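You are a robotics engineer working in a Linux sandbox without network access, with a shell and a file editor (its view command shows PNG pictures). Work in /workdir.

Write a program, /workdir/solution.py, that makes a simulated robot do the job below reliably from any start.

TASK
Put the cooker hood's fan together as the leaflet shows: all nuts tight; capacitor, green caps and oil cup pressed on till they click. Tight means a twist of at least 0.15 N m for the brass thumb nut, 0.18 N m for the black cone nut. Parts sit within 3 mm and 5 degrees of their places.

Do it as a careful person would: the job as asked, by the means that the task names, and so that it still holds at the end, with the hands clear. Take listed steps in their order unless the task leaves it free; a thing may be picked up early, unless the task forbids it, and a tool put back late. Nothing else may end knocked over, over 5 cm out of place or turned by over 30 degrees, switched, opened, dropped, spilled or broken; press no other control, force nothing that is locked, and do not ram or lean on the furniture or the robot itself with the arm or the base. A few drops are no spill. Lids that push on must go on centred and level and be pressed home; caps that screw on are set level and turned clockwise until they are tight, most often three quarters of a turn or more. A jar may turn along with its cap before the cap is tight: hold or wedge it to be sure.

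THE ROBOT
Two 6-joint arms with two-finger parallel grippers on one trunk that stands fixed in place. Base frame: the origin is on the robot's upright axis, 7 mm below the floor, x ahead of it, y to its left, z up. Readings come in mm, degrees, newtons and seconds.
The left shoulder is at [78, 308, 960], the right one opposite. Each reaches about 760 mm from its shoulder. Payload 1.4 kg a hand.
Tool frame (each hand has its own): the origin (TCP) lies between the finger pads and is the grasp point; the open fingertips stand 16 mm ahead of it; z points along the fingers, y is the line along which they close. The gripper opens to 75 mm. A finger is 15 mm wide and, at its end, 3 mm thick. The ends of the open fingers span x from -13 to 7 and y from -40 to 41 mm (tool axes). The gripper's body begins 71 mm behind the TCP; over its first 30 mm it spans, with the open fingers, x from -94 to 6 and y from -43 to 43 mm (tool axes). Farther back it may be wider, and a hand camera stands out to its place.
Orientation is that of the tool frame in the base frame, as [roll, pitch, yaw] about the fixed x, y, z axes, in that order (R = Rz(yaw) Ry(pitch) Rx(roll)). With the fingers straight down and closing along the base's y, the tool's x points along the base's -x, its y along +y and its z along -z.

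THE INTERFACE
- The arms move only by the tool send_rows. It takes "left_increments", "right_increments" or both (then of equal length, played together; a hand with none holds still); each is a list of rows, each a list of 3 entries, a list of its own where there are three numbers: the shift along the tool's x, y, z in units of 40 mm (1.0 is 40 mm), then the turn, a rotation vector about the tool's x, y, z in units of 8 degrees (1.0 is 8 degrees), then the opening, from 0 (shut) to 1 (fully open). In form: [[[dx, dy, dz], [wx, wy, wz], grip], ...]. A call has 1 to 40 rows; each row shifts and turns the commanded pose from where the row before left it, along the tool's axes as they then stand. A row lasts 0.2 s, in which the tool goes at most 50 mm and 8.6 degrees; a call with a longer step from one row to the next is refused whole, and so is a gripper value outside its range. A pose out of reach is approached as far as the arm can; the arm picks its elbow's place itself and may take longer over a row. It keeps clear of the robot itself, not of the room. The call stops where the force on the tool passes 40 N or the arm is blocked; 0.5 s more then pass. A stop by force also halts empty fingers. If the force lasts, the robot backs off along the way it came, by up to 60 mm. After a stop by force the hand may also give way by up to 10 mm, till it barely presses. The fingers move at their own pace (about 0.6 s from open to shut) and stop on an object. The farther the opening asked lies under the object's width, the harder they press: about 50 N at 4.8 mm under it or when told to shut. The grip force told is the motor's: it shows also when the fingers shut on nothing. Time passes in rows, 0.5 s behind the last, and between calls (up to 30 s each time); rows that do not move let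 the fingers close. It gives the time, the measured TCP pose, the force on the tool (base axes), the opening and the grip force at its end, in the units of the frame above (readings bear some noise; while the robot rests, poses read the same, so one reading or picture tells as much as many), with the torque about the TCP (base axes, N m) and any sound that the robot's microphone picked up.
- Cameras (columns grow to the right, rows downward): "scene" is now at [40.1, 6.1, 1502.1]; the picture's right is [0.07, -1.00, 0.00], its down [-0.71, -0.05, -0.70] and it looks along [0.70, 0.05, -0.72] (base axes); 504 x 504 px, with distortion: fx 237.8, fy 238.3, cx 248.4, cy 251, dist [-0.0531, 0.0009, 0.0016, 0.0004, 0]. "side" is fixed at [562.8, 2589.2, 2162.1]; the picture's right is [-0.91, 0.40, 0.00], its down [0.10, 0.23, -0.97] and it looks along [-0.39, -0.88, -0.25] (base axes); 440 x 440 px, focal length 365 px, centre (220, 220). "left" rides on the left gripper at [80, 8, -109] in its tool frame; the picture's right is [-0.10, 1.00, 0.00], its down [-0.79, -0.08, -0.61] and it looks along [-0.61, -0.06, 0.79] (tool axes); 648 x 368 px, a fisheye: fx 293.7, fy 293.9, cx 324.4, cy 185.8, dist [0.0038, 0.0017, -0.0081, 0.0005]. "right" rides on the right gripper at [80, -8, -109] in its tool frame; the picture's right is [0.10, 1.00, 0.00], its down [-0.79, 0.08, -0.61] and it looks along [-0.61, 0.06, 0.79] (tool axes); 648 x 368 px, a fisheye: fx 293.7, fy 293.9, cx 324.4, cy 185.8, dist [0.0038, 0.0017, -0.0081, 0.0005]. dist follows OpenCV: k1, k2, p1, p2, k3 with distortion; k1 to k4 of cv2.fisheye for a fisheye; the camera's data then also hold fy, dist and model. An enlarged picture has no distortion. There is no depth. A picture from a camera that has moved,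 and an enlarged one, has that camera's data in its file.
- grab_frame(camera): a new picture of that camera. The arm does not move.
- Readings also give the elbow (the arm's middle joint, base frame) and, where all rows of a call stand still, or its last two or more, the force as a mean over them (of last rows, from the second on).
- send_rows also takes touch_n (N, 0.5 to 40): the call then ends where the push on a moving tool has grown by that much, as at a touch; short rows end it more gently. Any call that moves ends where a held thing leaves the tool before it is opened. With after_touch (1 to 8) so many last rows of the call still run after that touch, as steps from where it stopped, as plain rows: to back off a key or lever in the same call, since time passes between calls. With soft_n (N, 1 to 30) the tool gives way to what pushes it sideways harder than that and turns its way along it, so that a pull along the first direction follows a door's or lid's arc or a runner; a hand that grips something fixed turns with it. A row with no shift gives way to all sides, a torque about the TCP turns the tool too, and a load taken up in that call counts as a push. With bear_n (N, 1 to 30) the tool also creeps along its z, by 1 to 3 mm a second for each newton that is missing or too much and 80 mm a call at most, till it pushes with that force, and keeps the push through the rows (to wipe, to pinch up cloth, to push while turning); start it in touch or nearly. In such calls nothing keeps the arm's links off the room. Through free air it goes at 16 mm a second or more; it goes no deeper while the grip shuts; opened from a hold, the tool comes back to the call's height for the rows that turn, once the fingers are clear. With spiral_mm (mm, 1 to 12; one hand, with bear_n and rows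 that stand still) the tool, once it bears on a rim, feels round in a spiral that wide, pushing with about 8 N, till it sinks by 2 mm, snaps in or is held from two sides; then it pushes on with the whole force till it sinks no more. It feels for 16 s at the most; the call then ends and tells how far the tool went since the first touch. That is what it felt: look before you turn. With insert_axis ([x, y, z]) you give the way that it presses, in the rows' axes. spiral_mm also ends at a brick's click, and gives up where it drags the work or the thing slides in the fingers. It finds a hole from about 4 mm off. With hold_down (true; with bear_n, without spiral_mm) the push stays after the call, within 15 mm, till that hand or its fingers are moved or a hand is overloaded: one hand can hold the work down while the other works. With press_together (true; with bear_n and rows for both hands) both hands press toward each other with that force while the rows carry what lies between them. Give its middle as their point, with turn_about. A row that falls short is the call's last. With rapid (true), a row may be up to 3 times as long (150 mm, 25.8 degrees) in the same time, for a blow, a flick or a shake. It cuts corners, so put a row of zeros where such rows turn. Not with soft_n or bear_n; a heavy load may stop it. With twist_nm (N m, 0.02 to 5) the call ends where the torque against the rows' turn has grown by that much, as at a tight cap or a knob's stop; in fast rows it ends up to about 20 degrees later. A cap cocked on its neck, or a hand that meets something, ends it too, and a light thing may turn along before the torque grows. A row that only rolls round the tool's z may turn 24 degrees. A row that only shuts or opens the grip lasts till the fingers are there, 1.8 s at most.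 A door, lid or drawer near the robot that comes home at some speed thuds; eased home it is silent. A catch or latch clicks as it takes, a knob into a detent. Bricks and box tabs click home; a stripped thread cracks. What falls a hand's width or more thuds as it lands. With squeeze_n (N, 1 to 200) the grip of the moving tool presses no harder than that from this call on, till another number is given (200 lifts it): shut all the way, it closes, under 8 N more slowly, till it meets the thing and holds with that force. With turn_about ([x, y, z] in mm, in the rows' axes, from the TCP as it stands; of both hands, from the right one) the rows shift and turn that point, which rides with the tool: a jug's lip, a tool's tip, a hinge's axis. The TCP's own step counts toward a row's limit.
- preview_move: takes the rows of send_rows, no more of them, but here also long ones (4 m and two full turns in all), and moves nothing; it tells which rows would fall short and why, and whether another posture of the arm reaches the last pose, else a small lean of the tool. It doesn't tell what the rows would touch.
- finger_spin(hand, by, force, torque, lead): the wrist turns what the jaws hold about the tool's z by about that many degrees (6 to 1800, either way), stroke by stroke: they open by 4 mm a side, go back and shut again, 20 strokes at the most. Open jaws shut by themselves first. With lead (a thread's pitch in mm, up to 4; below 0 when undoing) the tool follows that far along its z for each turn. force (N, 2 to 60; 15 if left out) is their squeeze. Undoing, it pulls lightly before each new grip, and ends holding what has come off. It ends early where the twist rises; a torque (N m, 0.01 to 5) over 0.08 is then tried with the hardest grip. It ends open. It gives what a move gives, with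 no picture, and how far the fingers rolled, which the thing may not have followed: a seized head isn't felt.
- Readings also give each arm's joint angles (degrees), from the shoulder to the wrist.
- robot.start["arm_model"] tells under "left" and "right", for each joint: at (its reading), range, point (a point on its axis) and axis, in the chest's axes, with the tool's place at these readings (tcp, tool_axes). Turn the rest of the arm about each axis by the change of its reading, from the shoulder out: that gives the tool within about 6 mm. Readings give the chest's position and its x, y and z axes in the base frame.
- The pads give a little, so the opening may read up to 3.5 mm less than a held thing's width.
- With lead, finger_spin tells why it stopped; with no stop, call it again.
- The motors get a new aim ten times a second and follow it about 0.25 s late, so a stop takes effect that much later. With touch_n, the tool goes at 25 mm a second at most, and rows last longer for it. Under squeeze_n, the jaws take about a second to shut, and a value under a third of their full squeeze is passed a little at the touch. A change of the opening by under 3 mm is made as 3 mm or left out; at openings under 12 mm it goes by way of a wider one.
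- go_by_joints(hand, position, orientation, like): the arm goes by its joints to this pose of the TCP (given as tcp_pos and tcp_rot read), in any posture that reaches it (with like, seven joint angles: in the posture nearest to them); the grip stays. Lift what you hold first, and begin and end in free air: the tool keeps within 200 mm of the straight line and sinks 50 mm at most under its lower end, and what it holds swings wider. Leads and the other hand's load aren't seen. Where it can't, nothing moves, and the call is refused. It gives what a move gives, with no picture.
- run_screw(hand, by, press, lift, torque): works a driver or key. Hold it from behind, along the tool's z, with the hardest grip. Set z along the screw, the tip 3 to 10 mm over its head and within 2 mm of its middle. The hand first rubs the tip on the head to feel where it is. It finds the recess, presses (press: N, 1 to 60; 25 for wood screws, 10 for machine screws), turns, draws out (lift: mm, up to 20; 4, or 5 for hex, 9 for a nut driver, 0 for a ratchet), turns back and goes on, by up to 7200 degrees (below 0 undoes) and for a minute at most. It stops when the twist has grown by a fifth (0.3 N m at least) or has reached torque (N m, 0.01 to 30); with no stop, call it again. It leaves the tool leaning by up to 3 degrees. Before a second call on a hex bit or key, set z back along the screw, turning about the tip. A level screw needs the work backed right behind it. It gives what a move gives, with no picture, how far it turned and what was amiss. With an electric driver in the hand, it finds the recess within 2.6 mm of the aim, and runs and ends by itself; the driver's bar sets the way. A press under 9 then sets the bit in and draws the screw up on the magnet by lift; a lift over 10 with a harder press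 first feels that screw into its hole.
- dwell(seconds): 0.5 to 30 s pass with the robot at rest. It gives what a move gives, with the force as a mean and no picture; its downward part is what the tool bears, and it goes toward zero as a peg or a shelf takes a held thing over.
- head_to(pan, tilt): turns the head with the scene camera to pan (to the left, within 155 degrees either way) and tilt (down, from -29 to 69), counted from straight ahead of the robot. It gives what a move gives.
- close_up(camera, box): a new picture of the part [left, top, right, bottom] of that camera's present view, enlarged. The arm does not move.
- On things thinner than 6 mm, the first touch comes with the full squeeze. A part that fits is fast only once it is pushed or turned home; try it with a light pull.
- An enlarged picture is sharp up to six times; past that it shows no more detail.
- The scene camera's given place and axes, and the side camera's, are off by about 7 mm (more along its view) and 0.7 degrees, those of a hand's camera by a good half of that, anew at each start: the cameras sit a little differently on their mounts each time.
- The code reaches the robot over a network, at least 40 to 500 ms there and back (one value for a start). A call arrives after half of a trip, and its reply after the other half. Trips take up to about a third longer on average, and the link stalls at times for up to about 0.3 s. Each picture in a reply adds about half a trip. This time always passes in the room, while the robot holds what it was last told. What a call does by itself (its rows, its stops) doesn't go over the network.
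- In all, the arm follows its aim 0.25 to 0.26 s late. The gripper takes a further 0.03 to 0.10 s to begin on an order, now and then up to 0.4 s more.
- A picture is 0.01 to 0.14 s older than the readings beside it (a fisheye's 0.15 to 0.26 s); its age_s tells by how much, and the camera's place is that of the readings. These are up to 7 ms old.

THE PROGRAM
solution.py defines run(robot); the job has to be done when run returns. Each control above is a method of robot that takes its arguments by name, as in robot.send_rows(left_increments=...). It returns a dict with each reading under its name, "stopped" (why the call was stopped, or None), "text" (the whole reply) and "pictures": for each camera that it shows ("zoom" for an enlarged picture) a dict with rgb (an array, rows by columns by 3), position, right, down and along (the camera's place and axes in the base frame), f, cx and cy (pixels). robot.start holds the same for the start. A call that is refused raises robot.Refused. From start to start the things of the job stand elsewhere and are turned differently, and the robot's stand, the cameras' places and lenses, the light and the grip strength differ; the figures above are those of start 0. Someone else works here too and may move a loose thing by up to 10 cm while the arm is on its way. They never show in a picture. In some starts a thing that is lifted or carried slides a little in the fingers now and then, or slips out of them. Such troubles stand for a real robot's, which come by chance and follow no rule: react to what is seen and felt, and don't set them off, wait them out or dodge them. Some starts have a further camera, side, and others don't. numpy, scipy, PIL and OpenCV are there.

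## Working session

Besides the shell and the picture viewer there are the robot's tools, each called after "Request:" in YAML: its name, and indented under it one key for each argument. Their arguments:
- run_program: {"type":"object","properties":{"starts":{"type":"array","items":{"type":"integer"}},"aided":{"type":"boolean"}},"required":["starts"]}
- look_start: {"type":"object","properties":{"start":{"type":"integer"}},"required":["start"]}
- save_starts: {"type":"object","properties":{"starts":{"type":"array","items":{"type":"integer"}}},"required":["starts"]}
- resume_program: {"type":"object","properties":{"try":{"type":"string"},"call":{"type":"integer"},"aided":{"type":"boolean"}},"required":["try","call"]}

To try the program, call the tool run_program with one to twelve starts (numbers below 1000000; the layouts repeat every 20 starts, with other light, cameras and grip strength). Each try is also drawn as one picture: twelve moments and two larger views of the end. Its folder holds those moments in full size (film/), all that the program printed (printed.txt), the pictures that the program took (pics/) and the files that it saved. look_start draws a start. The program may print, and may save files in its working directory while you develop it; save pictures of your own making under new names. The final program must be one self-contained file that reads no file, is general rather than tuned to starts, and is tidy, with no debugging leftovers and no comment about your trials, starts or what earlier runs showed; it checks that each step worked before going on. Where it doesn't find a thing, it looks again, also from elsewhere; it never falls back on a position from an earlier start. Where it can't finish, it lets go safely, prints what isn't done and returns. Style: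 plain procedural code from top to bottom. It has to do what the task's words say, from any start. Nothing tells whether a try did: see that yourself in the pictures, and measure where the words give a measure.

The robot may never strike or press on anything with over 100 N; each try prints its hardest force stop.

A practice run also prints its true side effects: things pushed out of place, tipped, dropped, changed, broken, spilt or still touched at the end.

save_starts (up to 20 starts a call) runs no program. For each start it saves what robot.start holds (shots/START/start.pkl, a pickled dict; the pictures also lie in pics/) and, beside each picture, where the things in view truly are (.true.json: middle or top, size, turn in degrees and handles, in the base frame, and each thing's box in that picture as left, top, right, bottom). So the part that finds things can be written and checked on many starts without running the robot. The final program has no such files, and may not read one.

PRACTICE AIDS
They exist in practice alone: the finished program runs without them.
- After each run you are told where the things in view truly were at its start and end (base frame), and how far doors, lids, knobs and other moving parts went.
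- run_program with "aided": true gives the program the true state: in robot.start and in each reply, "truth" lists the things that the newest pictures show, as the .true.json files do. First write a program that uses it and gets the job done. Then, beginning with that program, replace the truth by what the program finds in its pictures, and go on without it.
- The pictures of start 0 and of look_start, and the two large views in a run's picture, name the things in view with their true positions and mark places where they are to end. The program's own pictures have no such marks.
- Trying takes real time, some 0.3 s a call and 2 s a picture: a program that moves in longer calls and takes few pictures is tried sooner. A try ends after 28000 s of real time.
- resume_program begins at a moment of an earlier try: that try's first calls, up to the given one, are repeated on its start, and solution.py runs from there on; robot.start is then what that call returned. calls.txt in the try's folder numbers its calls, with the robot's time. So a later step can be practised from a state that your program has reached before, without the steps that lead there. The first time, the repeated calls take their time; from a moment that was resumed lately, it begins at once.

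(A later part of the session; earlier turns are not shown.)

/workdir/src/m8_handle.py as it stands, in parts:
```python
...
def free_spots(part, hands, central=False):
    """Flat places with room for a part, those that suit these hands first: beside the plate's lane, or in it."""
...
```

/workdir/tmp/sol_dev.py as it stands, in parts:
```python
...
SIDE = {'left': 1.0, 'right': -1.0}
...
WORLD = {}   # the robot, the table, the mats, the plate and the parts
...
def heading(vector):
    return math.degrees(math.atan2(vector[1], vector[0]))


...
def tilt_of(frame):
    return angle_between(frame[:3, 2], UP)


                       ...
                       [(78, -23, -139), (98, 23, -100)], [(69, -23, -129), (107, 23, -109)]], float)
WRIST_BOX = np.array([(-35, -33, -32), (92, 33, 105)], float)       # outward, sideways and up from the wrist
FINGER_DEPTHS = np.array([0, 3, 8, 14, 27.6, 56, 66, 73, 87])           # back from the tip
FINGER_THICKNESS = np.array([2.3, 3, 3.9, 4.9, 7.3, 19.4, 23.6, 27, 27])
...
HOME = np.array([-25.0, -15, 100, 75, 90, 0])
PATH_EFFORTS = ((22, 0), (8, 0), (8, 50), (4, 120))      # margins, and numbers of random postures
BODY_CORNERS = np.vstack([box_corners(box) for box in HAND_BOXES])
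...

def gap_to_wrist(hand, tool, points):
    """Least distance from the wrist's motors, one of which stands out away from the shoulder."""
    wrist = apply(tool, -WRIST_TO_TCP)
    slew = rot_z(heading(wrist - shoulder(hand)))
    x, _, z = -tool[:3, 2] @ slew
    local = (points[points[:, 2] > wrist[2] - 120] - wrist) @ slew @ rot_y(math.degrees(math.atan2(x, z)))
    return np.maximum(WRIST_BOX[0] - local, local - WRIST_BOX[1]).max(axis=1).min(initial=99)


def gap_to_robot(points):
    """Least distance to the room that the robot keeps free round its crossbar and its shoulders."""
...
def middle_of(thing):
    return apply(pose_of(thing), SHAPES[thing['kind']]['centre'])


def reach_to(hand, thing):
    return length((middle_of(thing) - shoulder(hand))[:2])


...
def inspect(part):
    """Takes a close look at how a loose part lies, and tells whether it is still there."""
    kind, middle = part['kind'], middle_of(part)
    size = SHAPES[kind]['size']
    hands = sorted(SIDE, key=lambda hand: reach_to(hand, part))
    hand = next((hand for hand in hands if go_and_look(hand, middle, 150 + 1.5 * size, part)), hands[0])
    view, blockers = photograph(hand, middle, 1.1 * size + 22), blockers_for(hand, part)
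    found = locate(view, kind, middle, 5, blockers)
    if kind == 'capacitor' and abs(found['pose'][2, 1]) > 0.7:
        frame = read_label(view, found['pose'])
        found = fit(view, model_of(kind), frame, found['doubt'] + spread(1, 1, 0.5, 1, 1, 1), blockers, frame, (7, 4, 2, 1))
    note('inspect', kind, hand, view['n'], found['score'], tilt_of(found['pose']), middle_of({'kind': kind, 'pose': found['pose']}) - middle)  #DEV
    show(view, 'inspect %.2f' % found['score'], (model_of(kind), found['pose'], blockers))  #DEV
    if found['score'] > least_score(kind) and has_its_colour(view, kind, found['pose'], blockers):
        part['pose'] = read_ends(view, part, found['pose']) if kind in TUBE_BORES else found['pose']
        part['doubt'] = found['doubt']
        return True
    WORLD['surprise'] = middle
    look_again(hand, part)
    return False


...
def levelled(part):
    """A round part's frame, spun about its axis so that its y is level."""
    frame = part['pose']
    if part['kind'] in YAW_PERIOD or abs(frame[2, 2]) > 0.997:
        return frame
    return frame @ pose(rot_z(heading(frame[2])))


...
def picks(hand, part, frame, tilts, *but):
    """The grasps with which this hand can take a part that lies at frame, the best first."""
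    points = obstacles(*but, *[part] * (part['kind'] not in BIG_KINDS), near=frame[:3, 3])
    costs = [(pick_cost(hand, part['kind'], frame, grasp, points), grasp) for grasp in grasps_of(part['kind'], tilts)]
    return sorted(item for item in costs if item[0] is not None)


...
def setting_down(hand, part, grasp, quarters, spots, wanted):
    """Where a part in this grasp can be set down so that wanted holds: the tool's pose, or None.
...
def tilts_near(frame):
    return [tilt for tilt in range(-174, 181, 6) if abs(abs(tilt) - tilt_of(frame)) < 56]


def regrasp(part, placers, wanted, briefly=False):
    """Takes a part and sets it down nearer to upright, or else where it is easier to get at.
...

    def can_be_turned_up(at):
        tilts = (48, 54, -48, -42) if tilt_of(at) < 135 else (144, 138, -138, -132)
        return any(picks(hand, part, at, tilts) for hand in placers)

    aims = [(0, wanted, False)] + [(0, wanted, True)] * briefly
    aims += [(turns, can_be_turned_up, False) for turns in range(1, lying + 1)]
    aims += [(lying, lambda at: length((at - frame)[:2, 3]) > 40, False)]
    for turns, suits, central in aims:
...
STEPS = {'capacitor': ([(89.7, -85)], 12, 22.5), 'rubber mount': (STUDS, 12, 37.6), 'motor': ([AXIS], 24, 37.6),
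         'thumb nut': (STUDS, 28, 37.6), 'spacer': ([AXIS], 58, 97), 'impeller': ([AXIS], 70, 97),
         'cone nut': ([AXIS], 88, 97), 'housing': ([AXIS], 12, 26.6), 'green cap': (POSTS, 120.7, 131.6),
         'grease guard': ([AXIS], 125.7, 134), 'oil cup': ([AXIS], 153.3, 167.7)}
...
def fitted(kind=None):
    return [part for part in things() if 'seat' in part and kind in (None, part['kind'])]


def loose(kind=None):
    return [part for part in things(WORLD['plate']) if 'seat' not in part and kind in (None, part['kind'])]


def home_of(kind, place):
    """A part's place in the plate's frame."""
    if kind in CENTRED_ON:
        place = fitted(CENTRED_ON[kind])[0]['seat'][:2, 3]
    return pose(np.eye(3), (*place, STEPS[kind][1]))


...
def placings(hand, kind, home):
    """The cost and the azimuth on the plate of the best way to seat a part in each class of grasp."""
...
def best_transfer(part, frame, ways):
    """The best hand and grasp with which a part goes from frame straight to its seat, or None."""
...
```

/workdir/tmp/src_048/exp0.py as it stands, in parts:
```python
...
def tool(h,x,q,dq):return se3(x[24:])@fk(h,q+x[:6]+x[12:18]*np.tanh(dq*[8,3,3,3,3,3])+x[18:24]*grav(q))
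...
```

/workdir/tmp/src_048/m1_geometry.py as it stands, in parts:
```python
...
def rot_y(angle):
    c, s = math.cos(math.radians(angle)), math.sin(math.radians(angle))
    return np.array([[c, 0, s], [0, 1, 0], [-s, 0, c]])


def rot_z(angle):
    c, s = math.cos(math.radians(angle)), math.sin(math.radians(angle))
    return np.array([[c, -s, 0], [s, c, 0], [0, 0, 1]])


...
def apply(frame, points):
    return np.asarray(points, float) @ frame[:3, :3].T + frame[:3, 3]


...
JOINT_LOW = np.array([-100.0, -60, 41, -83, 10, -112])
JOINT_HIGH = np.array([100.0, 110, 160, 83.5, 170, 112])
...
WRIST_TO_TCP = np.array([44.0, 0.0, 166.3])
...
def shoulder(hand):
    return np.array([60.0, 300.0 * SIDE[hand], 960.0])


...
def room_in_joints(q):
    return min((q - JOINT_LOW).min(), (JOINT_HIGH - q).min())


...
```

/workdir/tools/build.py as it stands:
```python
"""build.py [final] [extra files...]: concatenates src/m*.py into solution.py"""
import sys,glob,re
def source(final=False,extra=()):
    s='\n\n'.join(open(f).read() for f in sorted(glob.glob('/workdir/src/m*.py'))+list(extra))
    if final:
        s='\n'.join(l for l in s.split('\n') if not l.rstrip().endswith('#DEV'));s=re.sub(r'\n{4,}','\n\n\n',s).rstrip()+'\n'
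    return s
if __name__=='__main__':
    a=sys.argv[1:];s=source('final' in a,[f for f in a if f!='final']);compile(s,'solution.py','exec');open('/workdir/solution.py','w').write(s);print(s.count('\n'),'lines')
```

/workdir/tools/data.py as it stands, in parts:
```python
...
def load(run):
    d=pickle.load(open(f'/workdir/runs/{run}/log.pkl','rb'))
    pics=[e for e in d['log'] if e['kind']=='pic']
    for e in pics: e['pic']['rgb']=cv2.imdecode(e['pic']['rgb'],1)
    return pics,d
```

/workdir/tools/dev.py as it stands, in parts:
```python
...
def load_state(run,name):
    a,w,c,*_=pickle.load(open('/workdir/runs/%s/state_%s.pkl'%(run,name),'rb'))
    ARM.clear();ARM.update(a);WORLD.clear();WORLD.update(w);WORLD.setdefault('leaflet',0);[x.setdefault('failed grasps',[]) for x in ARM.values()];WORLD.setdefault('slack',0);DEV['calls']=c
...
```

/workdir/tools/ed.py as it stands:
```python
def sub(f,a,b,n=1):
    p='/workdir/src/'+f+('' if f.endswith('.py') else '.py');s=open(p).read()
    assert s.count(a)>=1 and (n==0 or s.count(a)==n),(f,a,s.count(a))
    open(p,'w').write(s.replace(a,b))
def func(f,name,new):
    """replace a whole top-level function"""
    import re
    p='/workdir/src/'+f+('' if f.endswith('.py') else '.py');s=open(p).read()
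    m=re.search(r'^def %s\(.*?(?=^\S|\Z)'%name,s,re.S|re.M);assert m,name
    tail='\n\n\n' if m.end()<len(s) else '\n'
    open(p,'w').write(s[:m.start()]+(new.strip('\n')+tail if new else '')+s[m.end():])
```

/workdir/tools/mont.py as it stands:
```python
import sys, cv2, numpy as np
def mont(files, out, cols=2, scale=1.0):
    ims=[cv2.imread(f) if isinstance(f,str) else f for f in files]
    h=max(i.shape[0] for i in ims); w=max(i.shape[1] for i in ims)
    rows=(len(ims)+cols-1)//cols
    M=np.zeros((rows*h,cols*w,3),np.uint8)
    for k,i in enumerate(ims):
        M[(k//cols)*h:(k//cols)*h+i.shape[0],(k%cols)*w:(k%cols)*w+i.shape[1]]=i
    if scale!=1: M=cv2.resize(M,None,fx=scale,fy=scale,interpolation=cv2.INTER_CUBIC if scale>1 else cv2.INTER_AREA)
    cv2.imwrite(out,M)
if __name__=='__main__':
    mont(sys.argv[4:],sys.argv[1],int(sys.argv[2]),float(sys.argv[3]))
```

```bash
cd /workdir/tools; cat > u65.py <<'EOF'
from dev import *
import dev
run,kind=sys.argv[1],sys.argv[2]
load_state(run,'dry%s'%os.environ.get('SEED',0))
print('plate',WORLD['plate']['pose'][:3,3],heading(WORLD['plate']['pose'][:3,0]))
for p in loose():print(p['kind'],middle_of(p).round(),tilt_of(p['pose']).__round__())
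w=WORLD['walls'];print('walls',w.min(0),w.max(0),len(w))
for part in loose(kind):
  f=levelled(part)
  for name in('with','without'):
    if name=='without':old=dev.gap_to_wrist;dev.gap_to_wrist=lambda *a:99
    print(name,{h:[(round(c),g) for c,g in picks(h,part,f,tilts_near(f))][:6] for h in SIDE})
    home=home_of(kind,STEPS[kind][0][len(fitted(kind))])
    print('  ways',{h:{k:round(v[0]) for k,v in placings(h,kind,home).items()} for h in SIDE})
  dev.gap_to_wrist=old
EOF
python3 u65.py 048_start171 'green cap'; python3 u65.py 045_start156 capacitor
```

```text
plate [486.77 -28.08 748.78] -97.68785149588822
grease guard [ 659. -466.  779.] 1
oil cup [ 513. -503.  773.] 0
green cap [739. 207. 760.] 0
walls [ 191.28 -799.27  748.78] [ 878.12  687.32 1018.78] 756
with {'left': [], 'right': []}
  ways {'left': {(0, 12, 0): 8, (0, 18, 0): 14, (0, 6, 0): 17, (0, 24, 0): 20, (0, 30, 0): 26, (0, 36, 0): 32, (0, 42, 0): 39, (0, 48, 0): 46, (0, 54, 0): 52, (0, 0, 0): 26, (0, -12, 0): 36, (0, -24, 0): 48, (0, -36, 0): 60}, 'right': {(0, -24, 0): 47, (0, -36, 0): 59, (0, 12, 0): 8, (0, 6, 0): 17, (0, 0, 0): 27, (0, -12, 0): 35, (0, 18, 0): 14, (0, 24, 0): 20, (0, 30, 0): 26, (0, 36, 0): 33, (0, 42, 0): 40, (0, 48, 0): 46, (0, 54, 0): 52}}
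without {'left': [], 'right': []}
  ways {'left': {(0, 12, 0): 8, (0, 18, 0): 14, (0, 6, 0): 17, (0, 24, 0): 20, (0, 30, 0): 26, (0, 36, 0): 32, (0, 42, 0): 39, (0, 48, 0): 46, (0, 54, 0): 52, (0, 0, 0): 26, (0, -12, 0): 36, (0, -24, 0): 48, (0, -36, 0): 60}, 'right': {(0, -24, 0): 47, (0, -36, 0): 59, (0, 12, 0): 8, (0, 6, 0): 17, (0, 0, 0): 27, (0, -12, 0): 35, (0, 18, 0): 14, (0, 24, 0): 20, (0, 30, 0): 26, (0, 36, 0): 33, (0, 42, 0): 40, (0, 48, 0): 46, (0, 54, 0): 52}}
plate [479.92 108.13 740.91] 171.02378132531342
housing [625. 501. 814.] 0
motor [ 393. -133.  787.] 0
impeller [ 593. -138.  771.] 1
grease guard [ 697. -329.  767.] 9
oil cup [ 517. -339.  766.] 0
capacitor [ 529. -252.  758.] 89
cone nut [ 430. -242.  765.] 1
spacer [767. -77. 749.] 38
thumb nut [442. 456. 760.] 0
thumb nut [444. 548. 760.] 0
thumb nut [442. 613. 750.] 1
rubber mount [394. 258. 747.] 0
rubber mount [441. 402. 757.] 0
rubber mount [641. 299. 756.] 0
green cap [433. 315. 761.] 0
green cap [403. 427. 750.] 0
green cap [690. 277. 759.] 0
walls [ 246.07 -651.29  740.91] [ 927.8   849.49 1010.91] 756
with {'left': [], 'right': [(8, (90, -78, 0)), (8, (270, 102, 0)), (8, (90, -84, 0)), (9, (270, 96, 0)), (9, (90, -90, 0)), (9, (270, 90, 0))]}
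  ways {'left': {(90, 12, 0): 12, (90, 18, 0): 18, (90, 6, 0): 18, (90, 24, 0): 25, (90, 0, 0): 24, (90, 30, 0): 32, (90, 36, 0): 38, (90, 42, 0): 43, (90, 48, 0): 49, (90, 54, 0): 65, (0, 12, 0): 9, (0, 18, 0): 15, (0, 24, 0): 22, (0, 30, 0): 29, (0, 36, 0): 35, (0, 42, 0): 39, (0, 48, 0): 48, (0, 54, 0): 62, (90, -12, 0): 36, (90, -24, 0): 49, (90, -36, 0): 61}, 'right': {}}
without {'left': [], 'right': [(8, (90, -78, 0)), (8, (270, 102, 0)), (8, (90, -84, 0)), (9, (270, 96, 0)), (9, (90, -90, 0)), (9, (270, 90, 0))]}
  ways {'left': {(90, 12, 0): 12, (90, 18, 0): 18, (90, 6, 0): 18, (90, 24, 0): 25, (90, 0, 0): 24, (90, 30, 0): 32, (90, 36, 0): 38, (90, 42, 0): 43, (90, 48, 0): 49, (90, 54, 0): 65, (0, 12, 0): 9, (0, 18, 0): 15, (0, 24, 0): 22, (0, 30, 0): 29, (0, 36, 0): 35, (0, 42, 0): 39, (0, 48, 0): 48, (0, 54, 0): 62, (90, -12, 0): 36, (90, -24, 0): 49, (90, -36, 0): 61}, 'right': {}}
```

```bash
cd /workdir; grep -E "PICK|PLAN|REGRASP|SET DOWN" runs/048_start171/log.txt | grep -A2 "green cap" | cut -c1-200; grep -E "PICK|PLAN|REGRASP|SET DOWN" runs/045_start156/log.txt | head -20 | cut -c1-200;  grep -E "PICK|PLAN|REGRASP|SET DOWN" runs/048_start176/log.txt | head -20 | cut -c1-200
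```

```text
2578 1287 PLAN green cap (np.float64(48.88332388187909), 'left', (345, 42, 0), -300) {'left': np.float64(39.76996816777253), 'right': np.float64(15.493179997177448)} 145.39
2578 1287 PICK left green cap (345, 42, 0) [560.21 229.08 759.54]
2643 1333 PLAN green cap (np.float64(32.067678247295405), 'left', (345, 24, 0), -270) {'left': np.float64(21.112560934840147), 'right': np.float64(39.66384461302248)} 149.07
2643 1333 PICK left green cap (345, 24, 0) [624.13 200.09 760.09]
2708 1383 PLAN green cap (np.float64(66.40642894545556), 'left', (0, 48, 0), 60) {'left': np.float64(8.394357548733671), 'right': np.float64(7.869446918870652)} 154.12
2708 1383 PICK left green cap (0, 48, 0) [730.38 208.27 760.33]
2733 1398 SET DOWN left [ 417.05 -226.23  758.78] 0.0
2758 1408 PLAN green cap (np.float64(8.186233215009558), 'right', (15, 12, 0), 120) {'left': np.float64(8.394357548733671), 'right': np.float64(7.869446918870652)} 158.45
2758 1408 PICK right green cap (15, 12, 0) [ 415.35 -225.68  759.3 ]
2809 1443 PLAN grease guard (np.float64(32.52126333419515), 'right', (345, 42, 0), -210) {'left': np.float64(9.119698984011643), 'right': np.float64(6.747691738568957)} 162.18
2809 1443 PICK right grease guard (345, 42, 0) [ 659.13 -466.78  760.6 ]
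 269  115 PLAN capacitor None {'left': np.float64(8.877261222891569), 'right': 999} 52.71
 269  115 PICK right capacitor (90, -48, 0) [ 529.42 -237.43  759.46]
 286  124 SET DOWN right [453.02 -75.88 752.94] 13.0
 306  133 PLAN capacitor (np.float64(27.66489856973813), 'left', (270, 18, 0), -180) {'left': np.float64(8.877261222891569), 'right': 999} 54.73
 306  133 PICK left capacitor (270, 18, 0) [451.86 -77.05 749.07]
 392  187 PLAN rubber mount (np.float64(2.407509012641156), 'left', (30, 12, 0), 105) {'left': np.float64(0.7690071735081979), 'right': np.float64(6.035580497861037)} 57.9
 392  187 PICK left rubber mount (30, 12, 0) [395.16 258.83 741.22]
 465  234 PLAN rubber mount (np.float64(5.57716423783517), 'left', (15, 18, 0), 165) {'left': np.float64(3.5202604236138417), 'right': np.float64(18.09888292390819)} 60.77
 465  234 PICK left rubber mount (15, 18, 0) [441.98 401.87 751.4 ]
 540  267 PLAN rubber mount (np.float64(11.14164485684536), 'left', (30, 18, 0), 195) {'left': np.float64(6.4202777934575375), 'right': np.float64(20.220870876556784)} 65.08
 540  267 PICK left rubber mount (30, 18, 0) [536.55  97.21 752.44]
 581  286 PLAN rubber mount (np.float64(10.777294275679125), 'left', (30, 18, 0), 195) {'left': np.float64(6.6082146058221065), 'right': np.float64(22.073535907291795)} 68.79
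 581  286 PICK left rubber mount (30, 18, 0) [537.82  95.8  752.51]
 718  385 SET DOWN left [437.28 373.56 750.91] 0.0
 743  396 PLAN rubber mount (np.float64(5.543483000118689), 'left', (15, 18, 0), 165) {'left': np.float64(3.51047769272865), 'right': np.float64(18.106801679025587)} 74.7
 743  396 PICK left rubber mount (15, 18, 0) [426.48 373.03 751.12]
 868  482 PLAN rubber mount (np.float64(15.167248009790352), 'left', (345, 30, 0), -195) {'left': np.float64(0.0739493105696955), 'right': np.float64(20.195731352661568)} 79.23
 868  482 PICK left rubber mount (345, 30, 0) [647.25 296.77 751.58]
 950  537 PLAN motor (np.float64(11.097732524366553), 'left', (270, 24, 0), -120) {'left': np.float64(0.10888608571358993), 'right': np.float64(11.7500561807414)} 83.46
 950  537 PICK left motor (270, 24, 0) [ 391.62 -133.17  750.73]
 230  112 PLAN capacitor None {'left': np.float64(8.91597641629117), 'right': 999} 60.7
 230  112 PICK right capacitor (90, -48, 0) [ 529.2  -235.06  752.15]
 244  121 SET DOWN right [452.1  -77.06 746.35] 13.0
 262  131 PLAN capacitor (np.float64(28.517616048579267), 'left', (270, 18, 0), -180) {'left': np.float64(8.91597641629117), 'right': 999} 63.37
 262  131 PICK left capacitor (270, 18, 0) [454.92 -76.27 742.3 ]
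 329  178 PLAN rubber mount (np.float64(2.2926194822379347), 'left', (30, 12, 0), 105) {'left': np.float64(0.739411209593101), 'right': np.float64(6.013815034634441)} 67.73
 329  178 PICK left rubber mount (30, 12, 0) [395.22 258.37 734.38]
 382  221 PLAN rubber mount (np.float64(5.58845896298922), 'left', (15, 18, 0), 165) {'left': np.float64(3.546844362447007), 'right': np.float64(18.093211624609545)} 70.8
 382  221 PICK left rubber mount (15, 18, 0) [442.36 402.36 744.69]
 421  254 PLAN rubber mount (np.float64(14.983757872382895), 'left', (0, 30, 0), 150) {'left': np.float64(0.08461906290210709), 'right': np.float64(20.20987004814689)} 73.62
 421  254 PICK left rubber mount (0, 30, 0) [641.4  296.47 744.66]
 474  296 PLAN motor (np.float64(10.956621715979896), 'left', (270, 24, 0), -120) {'left': np.float64(0.14145016922726694), 'right': np.float64(9.189931333159373)} 77.72
 474  296 PICK left motor (270, 24, 0) [ 392.24 -133.48  744.9 ]
 533  326 PLAN motor (np.float64(7.647325925356725), 'left', (300, 12, 0), -120) {'left': np.float64(0.14654194835002762), 'right': np.float64(11.072895856838874)} 89.07
 533  326 PICK left motor (300, 12, 0) [458.66 -15.58 746.24]
 589  365 PLAN thumb nut (np.float64(7.370314984536029), 'left', (195, 12, 0), -90) {'left': np.float64(4.856889538310355), 'right': np.float64(10.361396276164264)} 98.83
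 589  365 PICK left thumb nut (195, 12, 0) [443.55 613.45 737.51]
 894  490 PLAN thumb nut (np.float64(9.728003865747652), 'left', (0, 18, 0), 135) {'left': np.float64(7.29103264304845), 'right': 999} 107.99
 894  490 PICK left thumb nut (0, 18, 0) [442.88 456.87 745.86]
1198  607 PLAN thumb nut (np.float64(4.785312670082835), 'left', (60, 12, 0), 105) {'left': np.float64(3.472092193887466), 'right': np.float64(14.161676731065382)} 116.79
```

```bash
cd /workdir/tools; cat > u66.py <<'EOF'
import json,glob,numpy as np
R=[]
for s in range(20):
    L={}
    for f in glob.glob('/workdir/shots/%d/pics/*.true.json'%s):
        for t in json.load(open(f))['things']:L[t['name'],tuple(t['centre'])]=t
    for t in L.values():
        c=np.array(t['centre']);d=min(np.hypot(c[0]-60,c[1]-y) for y in(300,-300))
        if 'mat' not in t['name'] and 'leaflet' not in t['name']:R.append((round(d),s,t['name'],c.round().tolist(),t['tilt']))
R.sort(reverse=True)
for r in R[:14]:print(r)
print(len(R));
for r in R[-6:]:print(r)
EOF
python3 u66.py; sed -n 84,90p ../src/m1_geometry.py; grep -n "JOINT_LOW\|room_in_joints\|slack" ../src/m*.py
```

```text
(683, 12, 'grease guard', [737.0, -208.0, 778.0], 4)
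(677, 11, 'green push cap', [729.0, 198.0, 754.0], 0)
(669, 4, 'grease guard', [704.0, -120.0, 778.0], 0)
(662, 6, 'grease guard', [722.0, -310.0, 762.0], 8)
(652, 2, 'grease guard', [709.0, -239.0, 764.0], 0)
(651, 12, 'fan impeller', [645.0, -14.0, 778.0], 0)
(645, 16, 'green push cap', [704.0, 272.0, 768.0], 0)
(645, 16, 'grease guard', [704.0, -336.0, 777.0], 8)
(643, 7, 'green push cap', [673.0, 107.0, 751.0], 0)
(643, 1, 'grease guard', [700.0, -364.0, 779.0], 10)
(642, 17, 'green push cap', [676.0, 120.0, 762.0], 0)
(642, 3, 'grease guard', [682.0, -461.0, 777.0], 8)
(636, 4, 'fan impeller', [626.0, 11.0, 778.0], 0)
(633, 15, 'grease guard', [692.0, -259.0, 777.0], 10)
320
(233, 5, 'rubber mount', [275.0, 390.0, 755.0], 0)
(232, 4, 'rubber mount', [292.0, 313.0, 753.0], 0)
(230, 4, 'rubber mount', [278.0, 372.0, 753.0], 0)
(222, 5, 'brass thumb nut', [236.0, 436.0, 758.0], 0)
(213, 6, 'green push cap', [262.0, 234.0, 743.0], 0)
(177, 18, 'rubber mount', [237.0, 305.0, 748.0], 0)
    return np.diag(np.square(sigmas, dtype=float))


# -------------------------------------------------------------- kinematics

JOINT_LOW = np.array([-100.0, -60, 41, -83, 10, -112])
JOINT_HIGH = np.array([100.0, 110, 160, 83.5, 170, 112])
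../src/m1_geometry.py:89:JOINT_LOW = np.array([-100.0, -60, 41, -83, 10, -112])
../src/m1_geometry.py:181:    return q if room_in_joints(q) >= room else None
../src/m1_geometry.py:184:def room_in_joints(q):
../src/m1_geometry.py:185:    return min((q - JOINT_LOW).min(), (JOINT_HIGH - q).min())
../src/m7_find.py:195:    return {'thumb nut': 0.41, 'cone nut': 0.45, 'spacer': 0.62}.get(kind, 0.5) - 0.04 * min(WORLD['slack'], 1.5)
../src/m8_handle.py:56:    return 1.5 * max(0, 10 - min(map(room_in_joints, joints))) + 2 * max(0, 8 - gap) + 0.04 * abs(joints[0][5])
../src/m8_handle.py:77:            if gap_to_ground(apply(moved, tips)) > 3.6 - WORLD['slack']:
../src/m8_handle.py:93:    cost = posture_cost(hand, tools, open_width(kind, grasp), points, (2.3 if kind in BIG_KINDS else 3.5) - WORLD['slack'])
../src/m9_run.py:7:                 clicked=False, surprise=None, slack=0, random=np.random.default_rng(1))
../src/m9_run.py:38:        WORLD['slack'] = 0.4 * max(0, attempt - 4)
```

```bash
cd /workdir/tools; diff ../tmp/src_048/m8_handle.py ../src/m8_handle.py | grep -A45 "def free_spots" | head -90; cat > u67.py <<'EOF'
from dev import *
import dev
load_state('045_start156','plate')
part=loose('capacitor')[0];kind='capacitor';home=home_of(kind,STEPS[kind][0][0])
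ways={h:placings(h,kind,home) for h in SIDE}
for st in('plate','dry0'):
  load_state('045_start156',st);part=loose('capacitor')[0]
  print(st,WORLD['plate']['pose'][:3,3],part['pose'][:3,3],part['pose'][:3,:3].round(2))
  ways={h:placings(h,kind,home) for h in SIDE}
  print([(round(c),g) for c,g in picks('right',part,part['pose'],tilts_near(part['pose']))])
  for c in(False,True):print([s.round().tolist() for s in free_spots(part,{'left','right'},c)])
EOF
python3 u67.py
```

```text
< def free_spots(part, hands):
<     """Flat places with room for a part, those that suit these hands first."""
---
> def free_spots(part, hands, central=False):
>     """Flat places with room for a part, those that suit these hands first: beside the plate's lane, or in it."""
257,260c269,273
<             room = (np.hypot(*(points - spot).T[:2]) - needed).min()
<             levels = levels_near(spot, foot + 12)
<             off_plate = np.abs(apply(invert(WORLD['plate']['pose']), spot)[:2]).max() > PLATE_SLAB[0]
<             if room > 22 and len(levels) == 1 and off_plate and abs(across) > 130 + girth and on_bench(spot, foot + 45):
---
>             on_plate = np.abs(apply(invert(WORLD['plate']['pose']), spot)[:2]).max() < PLATE_SLAB[0]
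>             if (on_plate or abs(across) < 130 + girth) != central or not on_bench(spot, foot + 45):
>                 continue
>             room, levels = (np.hypot(*(points - spot).T[:2]) - needed).min(), levels_near(spot, foot + 12)
>             if room > 22 and len(levels) == 1:
350,351c363,367
< def regrasp(part, placers, wanted):
<     """Takes a part and sets it down nearer to upright, or else where it is easier to get at."""
---
> def regrasp(part, placers, wanted, briefly=False):
>     """Takes a part and sets it down nearer to upright, or else where it is easier to get at.
> 
>     If it is to stay there only briefly, that may be on or near the plate, which both hands reach.
>     """
360,361c376,379
<     aims = [(0, wanted), (1, can_be_turned_up), (2, can_be_turned_up)][:lying + 1] + [(lying, lambda at: True)]
<     for turns, suits in aims:
---
>     aims = [(0, wanted, False)] + [(0, wanted, True)] * briefly
>     aims += [(turns, can_be_turned_up, False) for turns in range(1, lying + 1)]
>     aims += [(lying, lambda at: length((at - frame)[:2, 3]) > 40, False)]
>     for turns, suits, central in aims:
363c381
<             spots = free_spots(part, {hand, placers[0]}) if options[hand] else []
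---
>             spots = free_spots(part, {hand, placers[0]}, central) if options[hand] else []
plate [491.36 100.39 740.91] [ 530.07 -234.72  757.93] [[ 1.   -0.01 -0.04]
 [-0.04  0.01 -1.  ]
 [ 0.01  1.    0.01]]
[(8, (90, -78, 0)), (8, (270, 102, 0)), (8, (90, -84, 0)), (9, (270, 96, 0)), (9, (90, -90, 0)), (9, (270, 90, 0)), (10, (90, -72, 0)), (12, (90, -96, 0)), (12, (270, 84, 0)), (12, (270, 108, 0)), (13, (90, -66, 0)), (14, (270, 114, 0)), (15, (270, 78, 0)), (15, (270, 96, -1)), (16, (270, 102, -1)), (16, (90, -60, 0)), (16, (90, -102, 0)), (17, (270, 72, 0)), (18, (270, 108, -1)), (19, (90, -54, 0)), (20, (270, 66, 0)), (21, (90, -48, 0)), (21, (270, 120, 0)), (21, (270, 114, -1)), (23, (90, -42, 0)), (23, (270, 120, -1)), (25, (90, -36, 0)), (26, (270, 126, -1)), (28, (270, 132, -1)), (29, (270, 138, -1))]
[[455.0, -79.0, 751.0], [383.0, -400.0, 741.0], [415.0, -302.0, 751.0], [496.0, -207.0, 751.0], [431.0, -428.0, 741.0], [493.0, -257.0, 751.0], [534.0, 317.0, 751.0], [485.0, 345.0, 751.0], [543.0, -260.0, 751.0], [481.0, -431.0, 741.0], [593.0, -264.0, 751.0], [531.0, -435.0, 741.0], [583.0, 313.0, 751.0], [589.0, -314.0, 751.0]]
[[468.0, 96.0, 752.0], [496.0, 144.0, 752.0], [662.0, 7.0, 741.0], [690.0, 55.0, 741.0], [694.0, 105.0, 741.0], [697.0, 155.0, 741.0], [676.0, 206.0, 741.0]]
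dry0 [479.92 108.13 740.91] [ 530.07 -234.72  757.93] [[ 1.   -0.01 -0.04]
 [-0.04  0.01 -1.  ]
 [ 0.01  1.    0.01]]
[(8, (90, -78, 0)), (8, (270, 102, 0)), (8, (90, -84, 0)), (9, (270, 96, 0)), (9, (90, -90, 0)), (9, (270, 90, 0)), (10, (90, -72, 0)), (12, (90, -96, 0)), (12, (270, 84, 0)), (12, (270, 108, 0)), (13, (90, -66, 0)), (14, (270, 114, 0)), (15, (270, 78, 0)), (15, (270, 96, -1)), (16, (270, 102, -1)), (16, (90, -60, 0)), (16, (90, -102, 0)), (17, (270, 72, 0)), (18, (270, 108, -1)), (19, (90, -54, 0)), (20, (270, 66, 0)), (21, (90, -48, 0)), (21, (270, 120, 0)), (21, (270, 114, -1)), (23, (90, -42, 0)), (23, (270, 120, -1)), (25, (90, -36, 0)), (26, (270, 126, -1)), (28, (270, 132, -1)), (29, (270, 138, -1))]
[[455.0, -79.0, 751.0], [383.0, -400.0, 741.0], [415.0, -302.0, 751.0], [496.0, -207.0, 751.0], [431.0, -428.0, 741.0], [493.0, -257.0, 751.0], [534.0, 317.0, 751.0], [485.0, 345.0, 751.0], [543.0, -260.0, 751.0], [481.0, -431.0, 741.0], [593.0, -264.0, 751.0], [531.0, -435.0, 741.0], [583.0, 313.0, 751.0], [589.0, -314.0, 751.0]]
[[443.0, 97.0, 752.0], [493.0, 94.0, 752.0], [662.0, 7.0, 741.0], [666.0, 57.0, 741.0], [694.0, 105.0, 741.0], [697.0, 155.0, 741.0], [676.0, 206.0, 741.0]]
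```

```bash
cd /workdir/tools; cat > u67.py <<'EOF'
from dev import *
import dev
kind='capacitor';old=dev.gap_to_wrist
for st in('plate','dry0'):
 for w in(old,lambda *a:99):
  dev.gap_to_wrist=w
  load_state('045_start156',st);part=loose('capacitor')[0];home=home_of(kind,STEPS[kind][0][0])
  ways={h:placings(h,kind,home) for h in SIDE}
  for c in(False,True):
   for g in((90,-48,0),(90,-36,0),(270,66,0)):
    seen=[]
    def wanted(at):
        b=best_transfer(part,at,ways);seen.append((at[:2,3].round().tolist(),round(heading(at[:3,0])),b and round(b[0])));return False
    setting_down('right',part,g,0,free_spots(part,{'left','right'},c),wanted)
    print(st,w is old,c,g,len(seen),[s for s in seen if s[0][1]>-150])
EOF
python3 u67.py | cut -c1-330
```

```text
plate True False (90, -48, 0) 16 []
plate True False (90, -36, 0) 29 []
plate True False (270, 66, 0) 0 []
plate True True (90, -48, 0) 0 []
plate True True (90, -36, 0) 0 []
plate True True (270, 66, 0) 0 []
plate False False (90, -48, 0) 17 [([455.0, -79.0], 39, 29)]
plate False False (90, -36, 0) 33 [([455.0, -79.0], 39, 29), ([455.0, -79.0], 39, 29)]
plate False False (270, 66, 0) 0 []
plate False True (90, -48, 0) 0 []
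plate False True (90, -36, 0) 0 []
plate False True (270, 66, 0) 0 []
dry0 True False (90, -48, 0) 16 []
dry0 True False (90, -36, 0) 29 []
dry0 True False (270, 66, 0) 0 []
dry0 True True (90, -48, 0) 0 []
dry0 True True (90, -36, 0) 0 []
dry0 True True (270, 66, 0) 0 []
dry0 False False (90, -48, 0) 17 [([455.0, -79.0], 39, 29)]
dry0 False False (90, -36, 0) 33 [([455.0, -79.0], 39, 29), ([455.0, -79.0], 39, 29)]
dry0 False False (270, 66, 0) 0 []
dry0 False True (90, -48, 0) 0 []
dry0 False True (90, -36, 0) 0 []
dry0 False True (270, 66, 0) 0 []
```

```bash
cd /workdir/tools; cat ed.py; cat > /tmp/e.py <<'EOF'
from ed import *
sub('m4_paths',"WRIST_BOX = np.array([(-35, -33, -32), (92, 33, 105)], float)       # outward, sideways and up from the wrist\n","")
sub('m4_paths',"PATH_EFFORTS = ((22, 0), (8, 0), (8, 50), (4, 120))      #","PATH_EFFORTS = ((22, 0), (8, 0), (8, 50), (4, 80), (1, 120))      #")
func('m4_paths','gap_to_wrist','''def gap_to_wrist(hand, tool, points):
    """Least distance from the wrist's link and from its motor, which stands out away from the shoulder."""
    wrist = apply(tool, -WRIST_TO_TCP)
    slew = rot_z(heading(wrist - shoulder(hand)))
    x, _, z = -tool[:3, 2] @ slew
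    out, aside, up = ((points[points[:, 2] > wrist[2] - 120] - wrist) @ slew @ rot_y(heading((z, x)))).T
    link = np.maximum(np.hypot(out, aside) - 38, np.abs(up - 52) - 53)
    motor = np.maximum(np.hypot(aside, up) - 33, np.abs(out - 28) - 64)
    return np.minimum(link, motor).min(initial=99)
''')
sub('m1_geometry','''def room_in_joints(q):
    return min((q - JOINT_LOW).min(), (JOINT_HIGH - q).min())''','''def room_in_joints(q):
    """How far the joints are from their limits. The elbow may straighten more where nothing else has helped."""
    return min((q - JOINT_LOW + (0, 0, 6 * WORLD['slack'], 0, 0, 0)).min(), (JOINT_HIGH - q).min())''')
sub('m8_handle','''    def can_be_turned_up(at):
        tilts = (48, 54, -48, -42) if tilt_of(at) < 135 else (144, 138, -138, -132)
        return any(picks(hand, part, at, tilts) for hand in placers)

    aims = [(0, wanted, False)] + [(0, wanted, True)] * briefly
    aims += [(turns, can_be_turned_up, False) for turns in range(1, lying + 1)]
''','''    def can_go_on(at):
        tilts = ((12, 24), (48, 54, -48, -42), (144, 138, -138, -132))[round(tilt_of(at) / 90)]
        return any(picks(hand, part, at, tilts) for hand in SIDE)

    aims = [(0, wanted, False)] + [(0, wanted, True)] * briefly
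    aims += [(turns, can_go_on, False) for turns in range(lying + 1) if lying]
''')
EOF
PYTHONPATH=.:$PYTHONPATH python3 /tmp/e.py; grep -n "def heading" -A3 ../src/m1_geometry.py; grep -n "placers" ../src/m*.py; V=1 python3 u64.py 045_start156 048_start171 | cut -c1-900
```

```text
def sub(f,a,b,n=1):
    p='/workdir/src/'+f+('' if f.endswith('.py') else '.py');s=open(p).read()
    assert s.count(a)>=1 and (n==0 or s.count(a)==n),(f,a,s.count(a))
    open(p,'w').write(s.replace(a,b))
def func(f,name,new):
    """replace a whole top-level function"""
    import re
    p='/workdir/src/'+f+('' if f.endswith('.py') else '.py');s=open(p).read()
    m=re.search(r'^def %s\(.*?(?=^\S|\Z)'%name,s,re.S|re.M);assert m,name
    tail='\n\n\n' if m.end()<len(s) else '\n'
    open(p,'w').write(s[:m.start()]+(new.strip('\n')+tail if new else '')+s[m.end():])
65:def heading(vector):
66-    return math.degrees(math.atan2(vector[1], vector[0]))
67-
68-
../src/m8_handle.py:363:def regrasp(part, placers, wanted, briefly=False):
../src/m8_handle.py:381:            spots = free_spots(part, {hand, placers[0]}, central) if options[hand] else []
../src/m9_run.py:49:            placers = sorted(SIDE, key=ease.get)
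../src/m9_run.py:50:            if regrasp(part, placers, lambda at: (best_transfer(part, at, ways) or (999,))[0] < limit, plan is None):
156 [480. 108.] 32s PULL r h32 t48 [-121.   -8.] -5 CAPAC r-48 v12 l24 ; MOUNT l12 ; l12 ; l30 ; MOTOR l24 ; NUT l12 ; Sl15/96 l12 ; Sl21/112 l12 ; Sl21/192 SPACE FAIL the spacer could not be put on
171 [487. -28.] 44s PULL l h32 t48 [-60.   4.] 1 CAPAC r102 v90 r60 v0 r12 ; MOUNT l30 ; l12 ; l24 ; MOTOR r18 ; NUT l30 ; Sr24/48 l12 ; Sl18/112 l30 ; Sr21/160 SPACE r18 ; IMPEL r30 ; NUT r-138 v103 r54 ; Sr21/128 HOUSI l42 ; CAP l42 ; l24 ; l48 ; GUARD r42 ; CUP r24 ;
```

```bash
cd /workdir/tools; cat > /tmp/e.py <<'EOF'
from ed import *
sub('m8_handle','def regrasp(part, placers, wanted','def regrasp(part, placer, wanted')
sub('m8_handle','{hand, placers[0]}','{hand, placer}')
sub('m8_handle','''    hands = sorted(SIDE, key=lambda hand: reach_to(hand, part))
    return not inspect(part) or regrasp(part, hands, lambda''','''    nearer = min(SIDE, key=lambda hand: reach_to(hand, part))
    return not inspect(part) or regrasp(part, nearer, lambda''')
sub('m9_run','''            placers = sorted(SIDE, key=ease.get)
            if regrasp(part, placers,''','''            placer = min(SIDE, key=ease.get)
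            if regrasp(part, placer,''')
EOF
PYTHONPATH=.:$PYTHONPATH python3 /tmp/e.py
R=$(cd ../runs; ls -d 045_start* 048_start* | grep -v "\.\|156" | tr '\n' ' '); echo $R > /tmp/runs.txt
(SEED=1 python3 u64.py $R > /tmp/mc1.txt 2>&1 &); (SEED=2 python3 u64.py $R > /tmp/mc2.txt 2>&1 &); sleep 570; cat /tmp/mc1.txt /tmp/mc2.txt | cut -c1-420
```

```text
142 [456. 137.] 50s ok 6 ['Sl6/136', 'Sl18/112', 'Sr21/120', 'Sl15/216']
145 [404.  67.] 64s ok 9 ['Sr15/152', 'Sr18/200', 'Sl18/216', 'Sl15/216']
146 [403.  77.] 47s ok 5 ['Sl6/136', 'Sl18/128', 'Sr21/152', 'Sl15/216']
147 [464. -59.] 44s ok 6 ['Sr21/96', 'Sl18/120', 'Sr21/160', 'Sr15/216']
148 [440. 149.] 46s ok 7 ['Sl6/120', 'Sl21/112', 'Sl21/192', 'Sl15/208']
151 [487. -28.] 49s PULL l h32 t48 [-60.   5.] 1 CAPAC r102 v90 r60 v0 r12 ; MOUNT l30 ; l12 ; l-48 v12 l24 ; MOTOR r18 ; NUT l30 ; Sr24/48 l-138 v103 l54 ; Sl18/112 l-138 v103 l54 ; Sr21/160 SPACE r18 ; IMPEL r30 ; NUT r18 ; Sr21/128 HOUSI l42 ; CAP l42 ; l24 ; FAIL the green cap could not be put on
152 [432. 158.] 47s ok 8 ['Sl15/120', 'Sl18/208', 'Sl21/168', 'Sl15/208']
153 [430. -45.] 82s ok 8 ['Sr15/104', 'Sl18/120', 'Sr21/160', 'Sr15/208']
155 [417. 180.] 47s ok 7 ['Sl6/136', 'Sl18/112', 'Sr24/104', 'Sl15/216']
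157 [448. -35.] 50s ok 4 ['Sr18/96', 'Sl18/120', 'Sr21/160', 'Sr15/208']
142 [456. 137.] 85s l12 v0 PULL r h32 t48 [-89. -27.] 5 CAPAC r108e v90 r60 v0 r12 ; MOUNT l12 ; l12 ; FAIL the rubber mount could not be put on
145 [404.  67.] 63s ok 11 ['Sr15/152', 'Sr18/200', 'Sl18/216', 'Sl15/216']
146 [403.  77.] 51s ok 6 ['Sl6/136', 'Sl18/128', 'Sr21/152', 'Sl15/216']
147 [464. -59.] 43s ok 5 ['Sr21/96', 'Sl18/120', 'Sr21/160', 'Sr15/216']
148 [440. 149.] 41s ok 6 ['Sl6/120', 'Sl21/112', 'Sl21/192', 'Sl15/208']
151 [487. -28.] 53s PULL l h32 t48 [-60.   5.] 1 CAPAC r102 v90 r60 v0 r12 ; MOUNT l30 ; l12 ; l-138 v103 l-48 v12 l24 ; MOTOR r18 ; NUT l114 v90 l54 v0 r24 ; Sr24/48 l12 ; Sl18/112 l18 ; Sr21/160 SPACE r18 ; IMPEL r30 ; NUT r18 ; Sr21/128 HOUSI l42 ; CAP l42 ; l120 v90 l54 ; FAIL the green cap could not be put on
152 [432. 158.] 47s ok 7 ['Sl15/120', 'Sl18/208', 'Sl21/168', 'Sl15/208']
153 [430. -45.] 80s ok 6 ['Sr15/104', 'Sl18/120', 'Sr21/160', 'Sr15/208']
155 [417. 180.] 53s ok 11 ['Sl6/136', 'Sl18/112', 'Sr24/104', 'Sl15/216']
157 [448. -35.] 50s ok 6 ['Sr18/96', 'Sl18/120', 'Sr21/160', 'Sr15/208']
```

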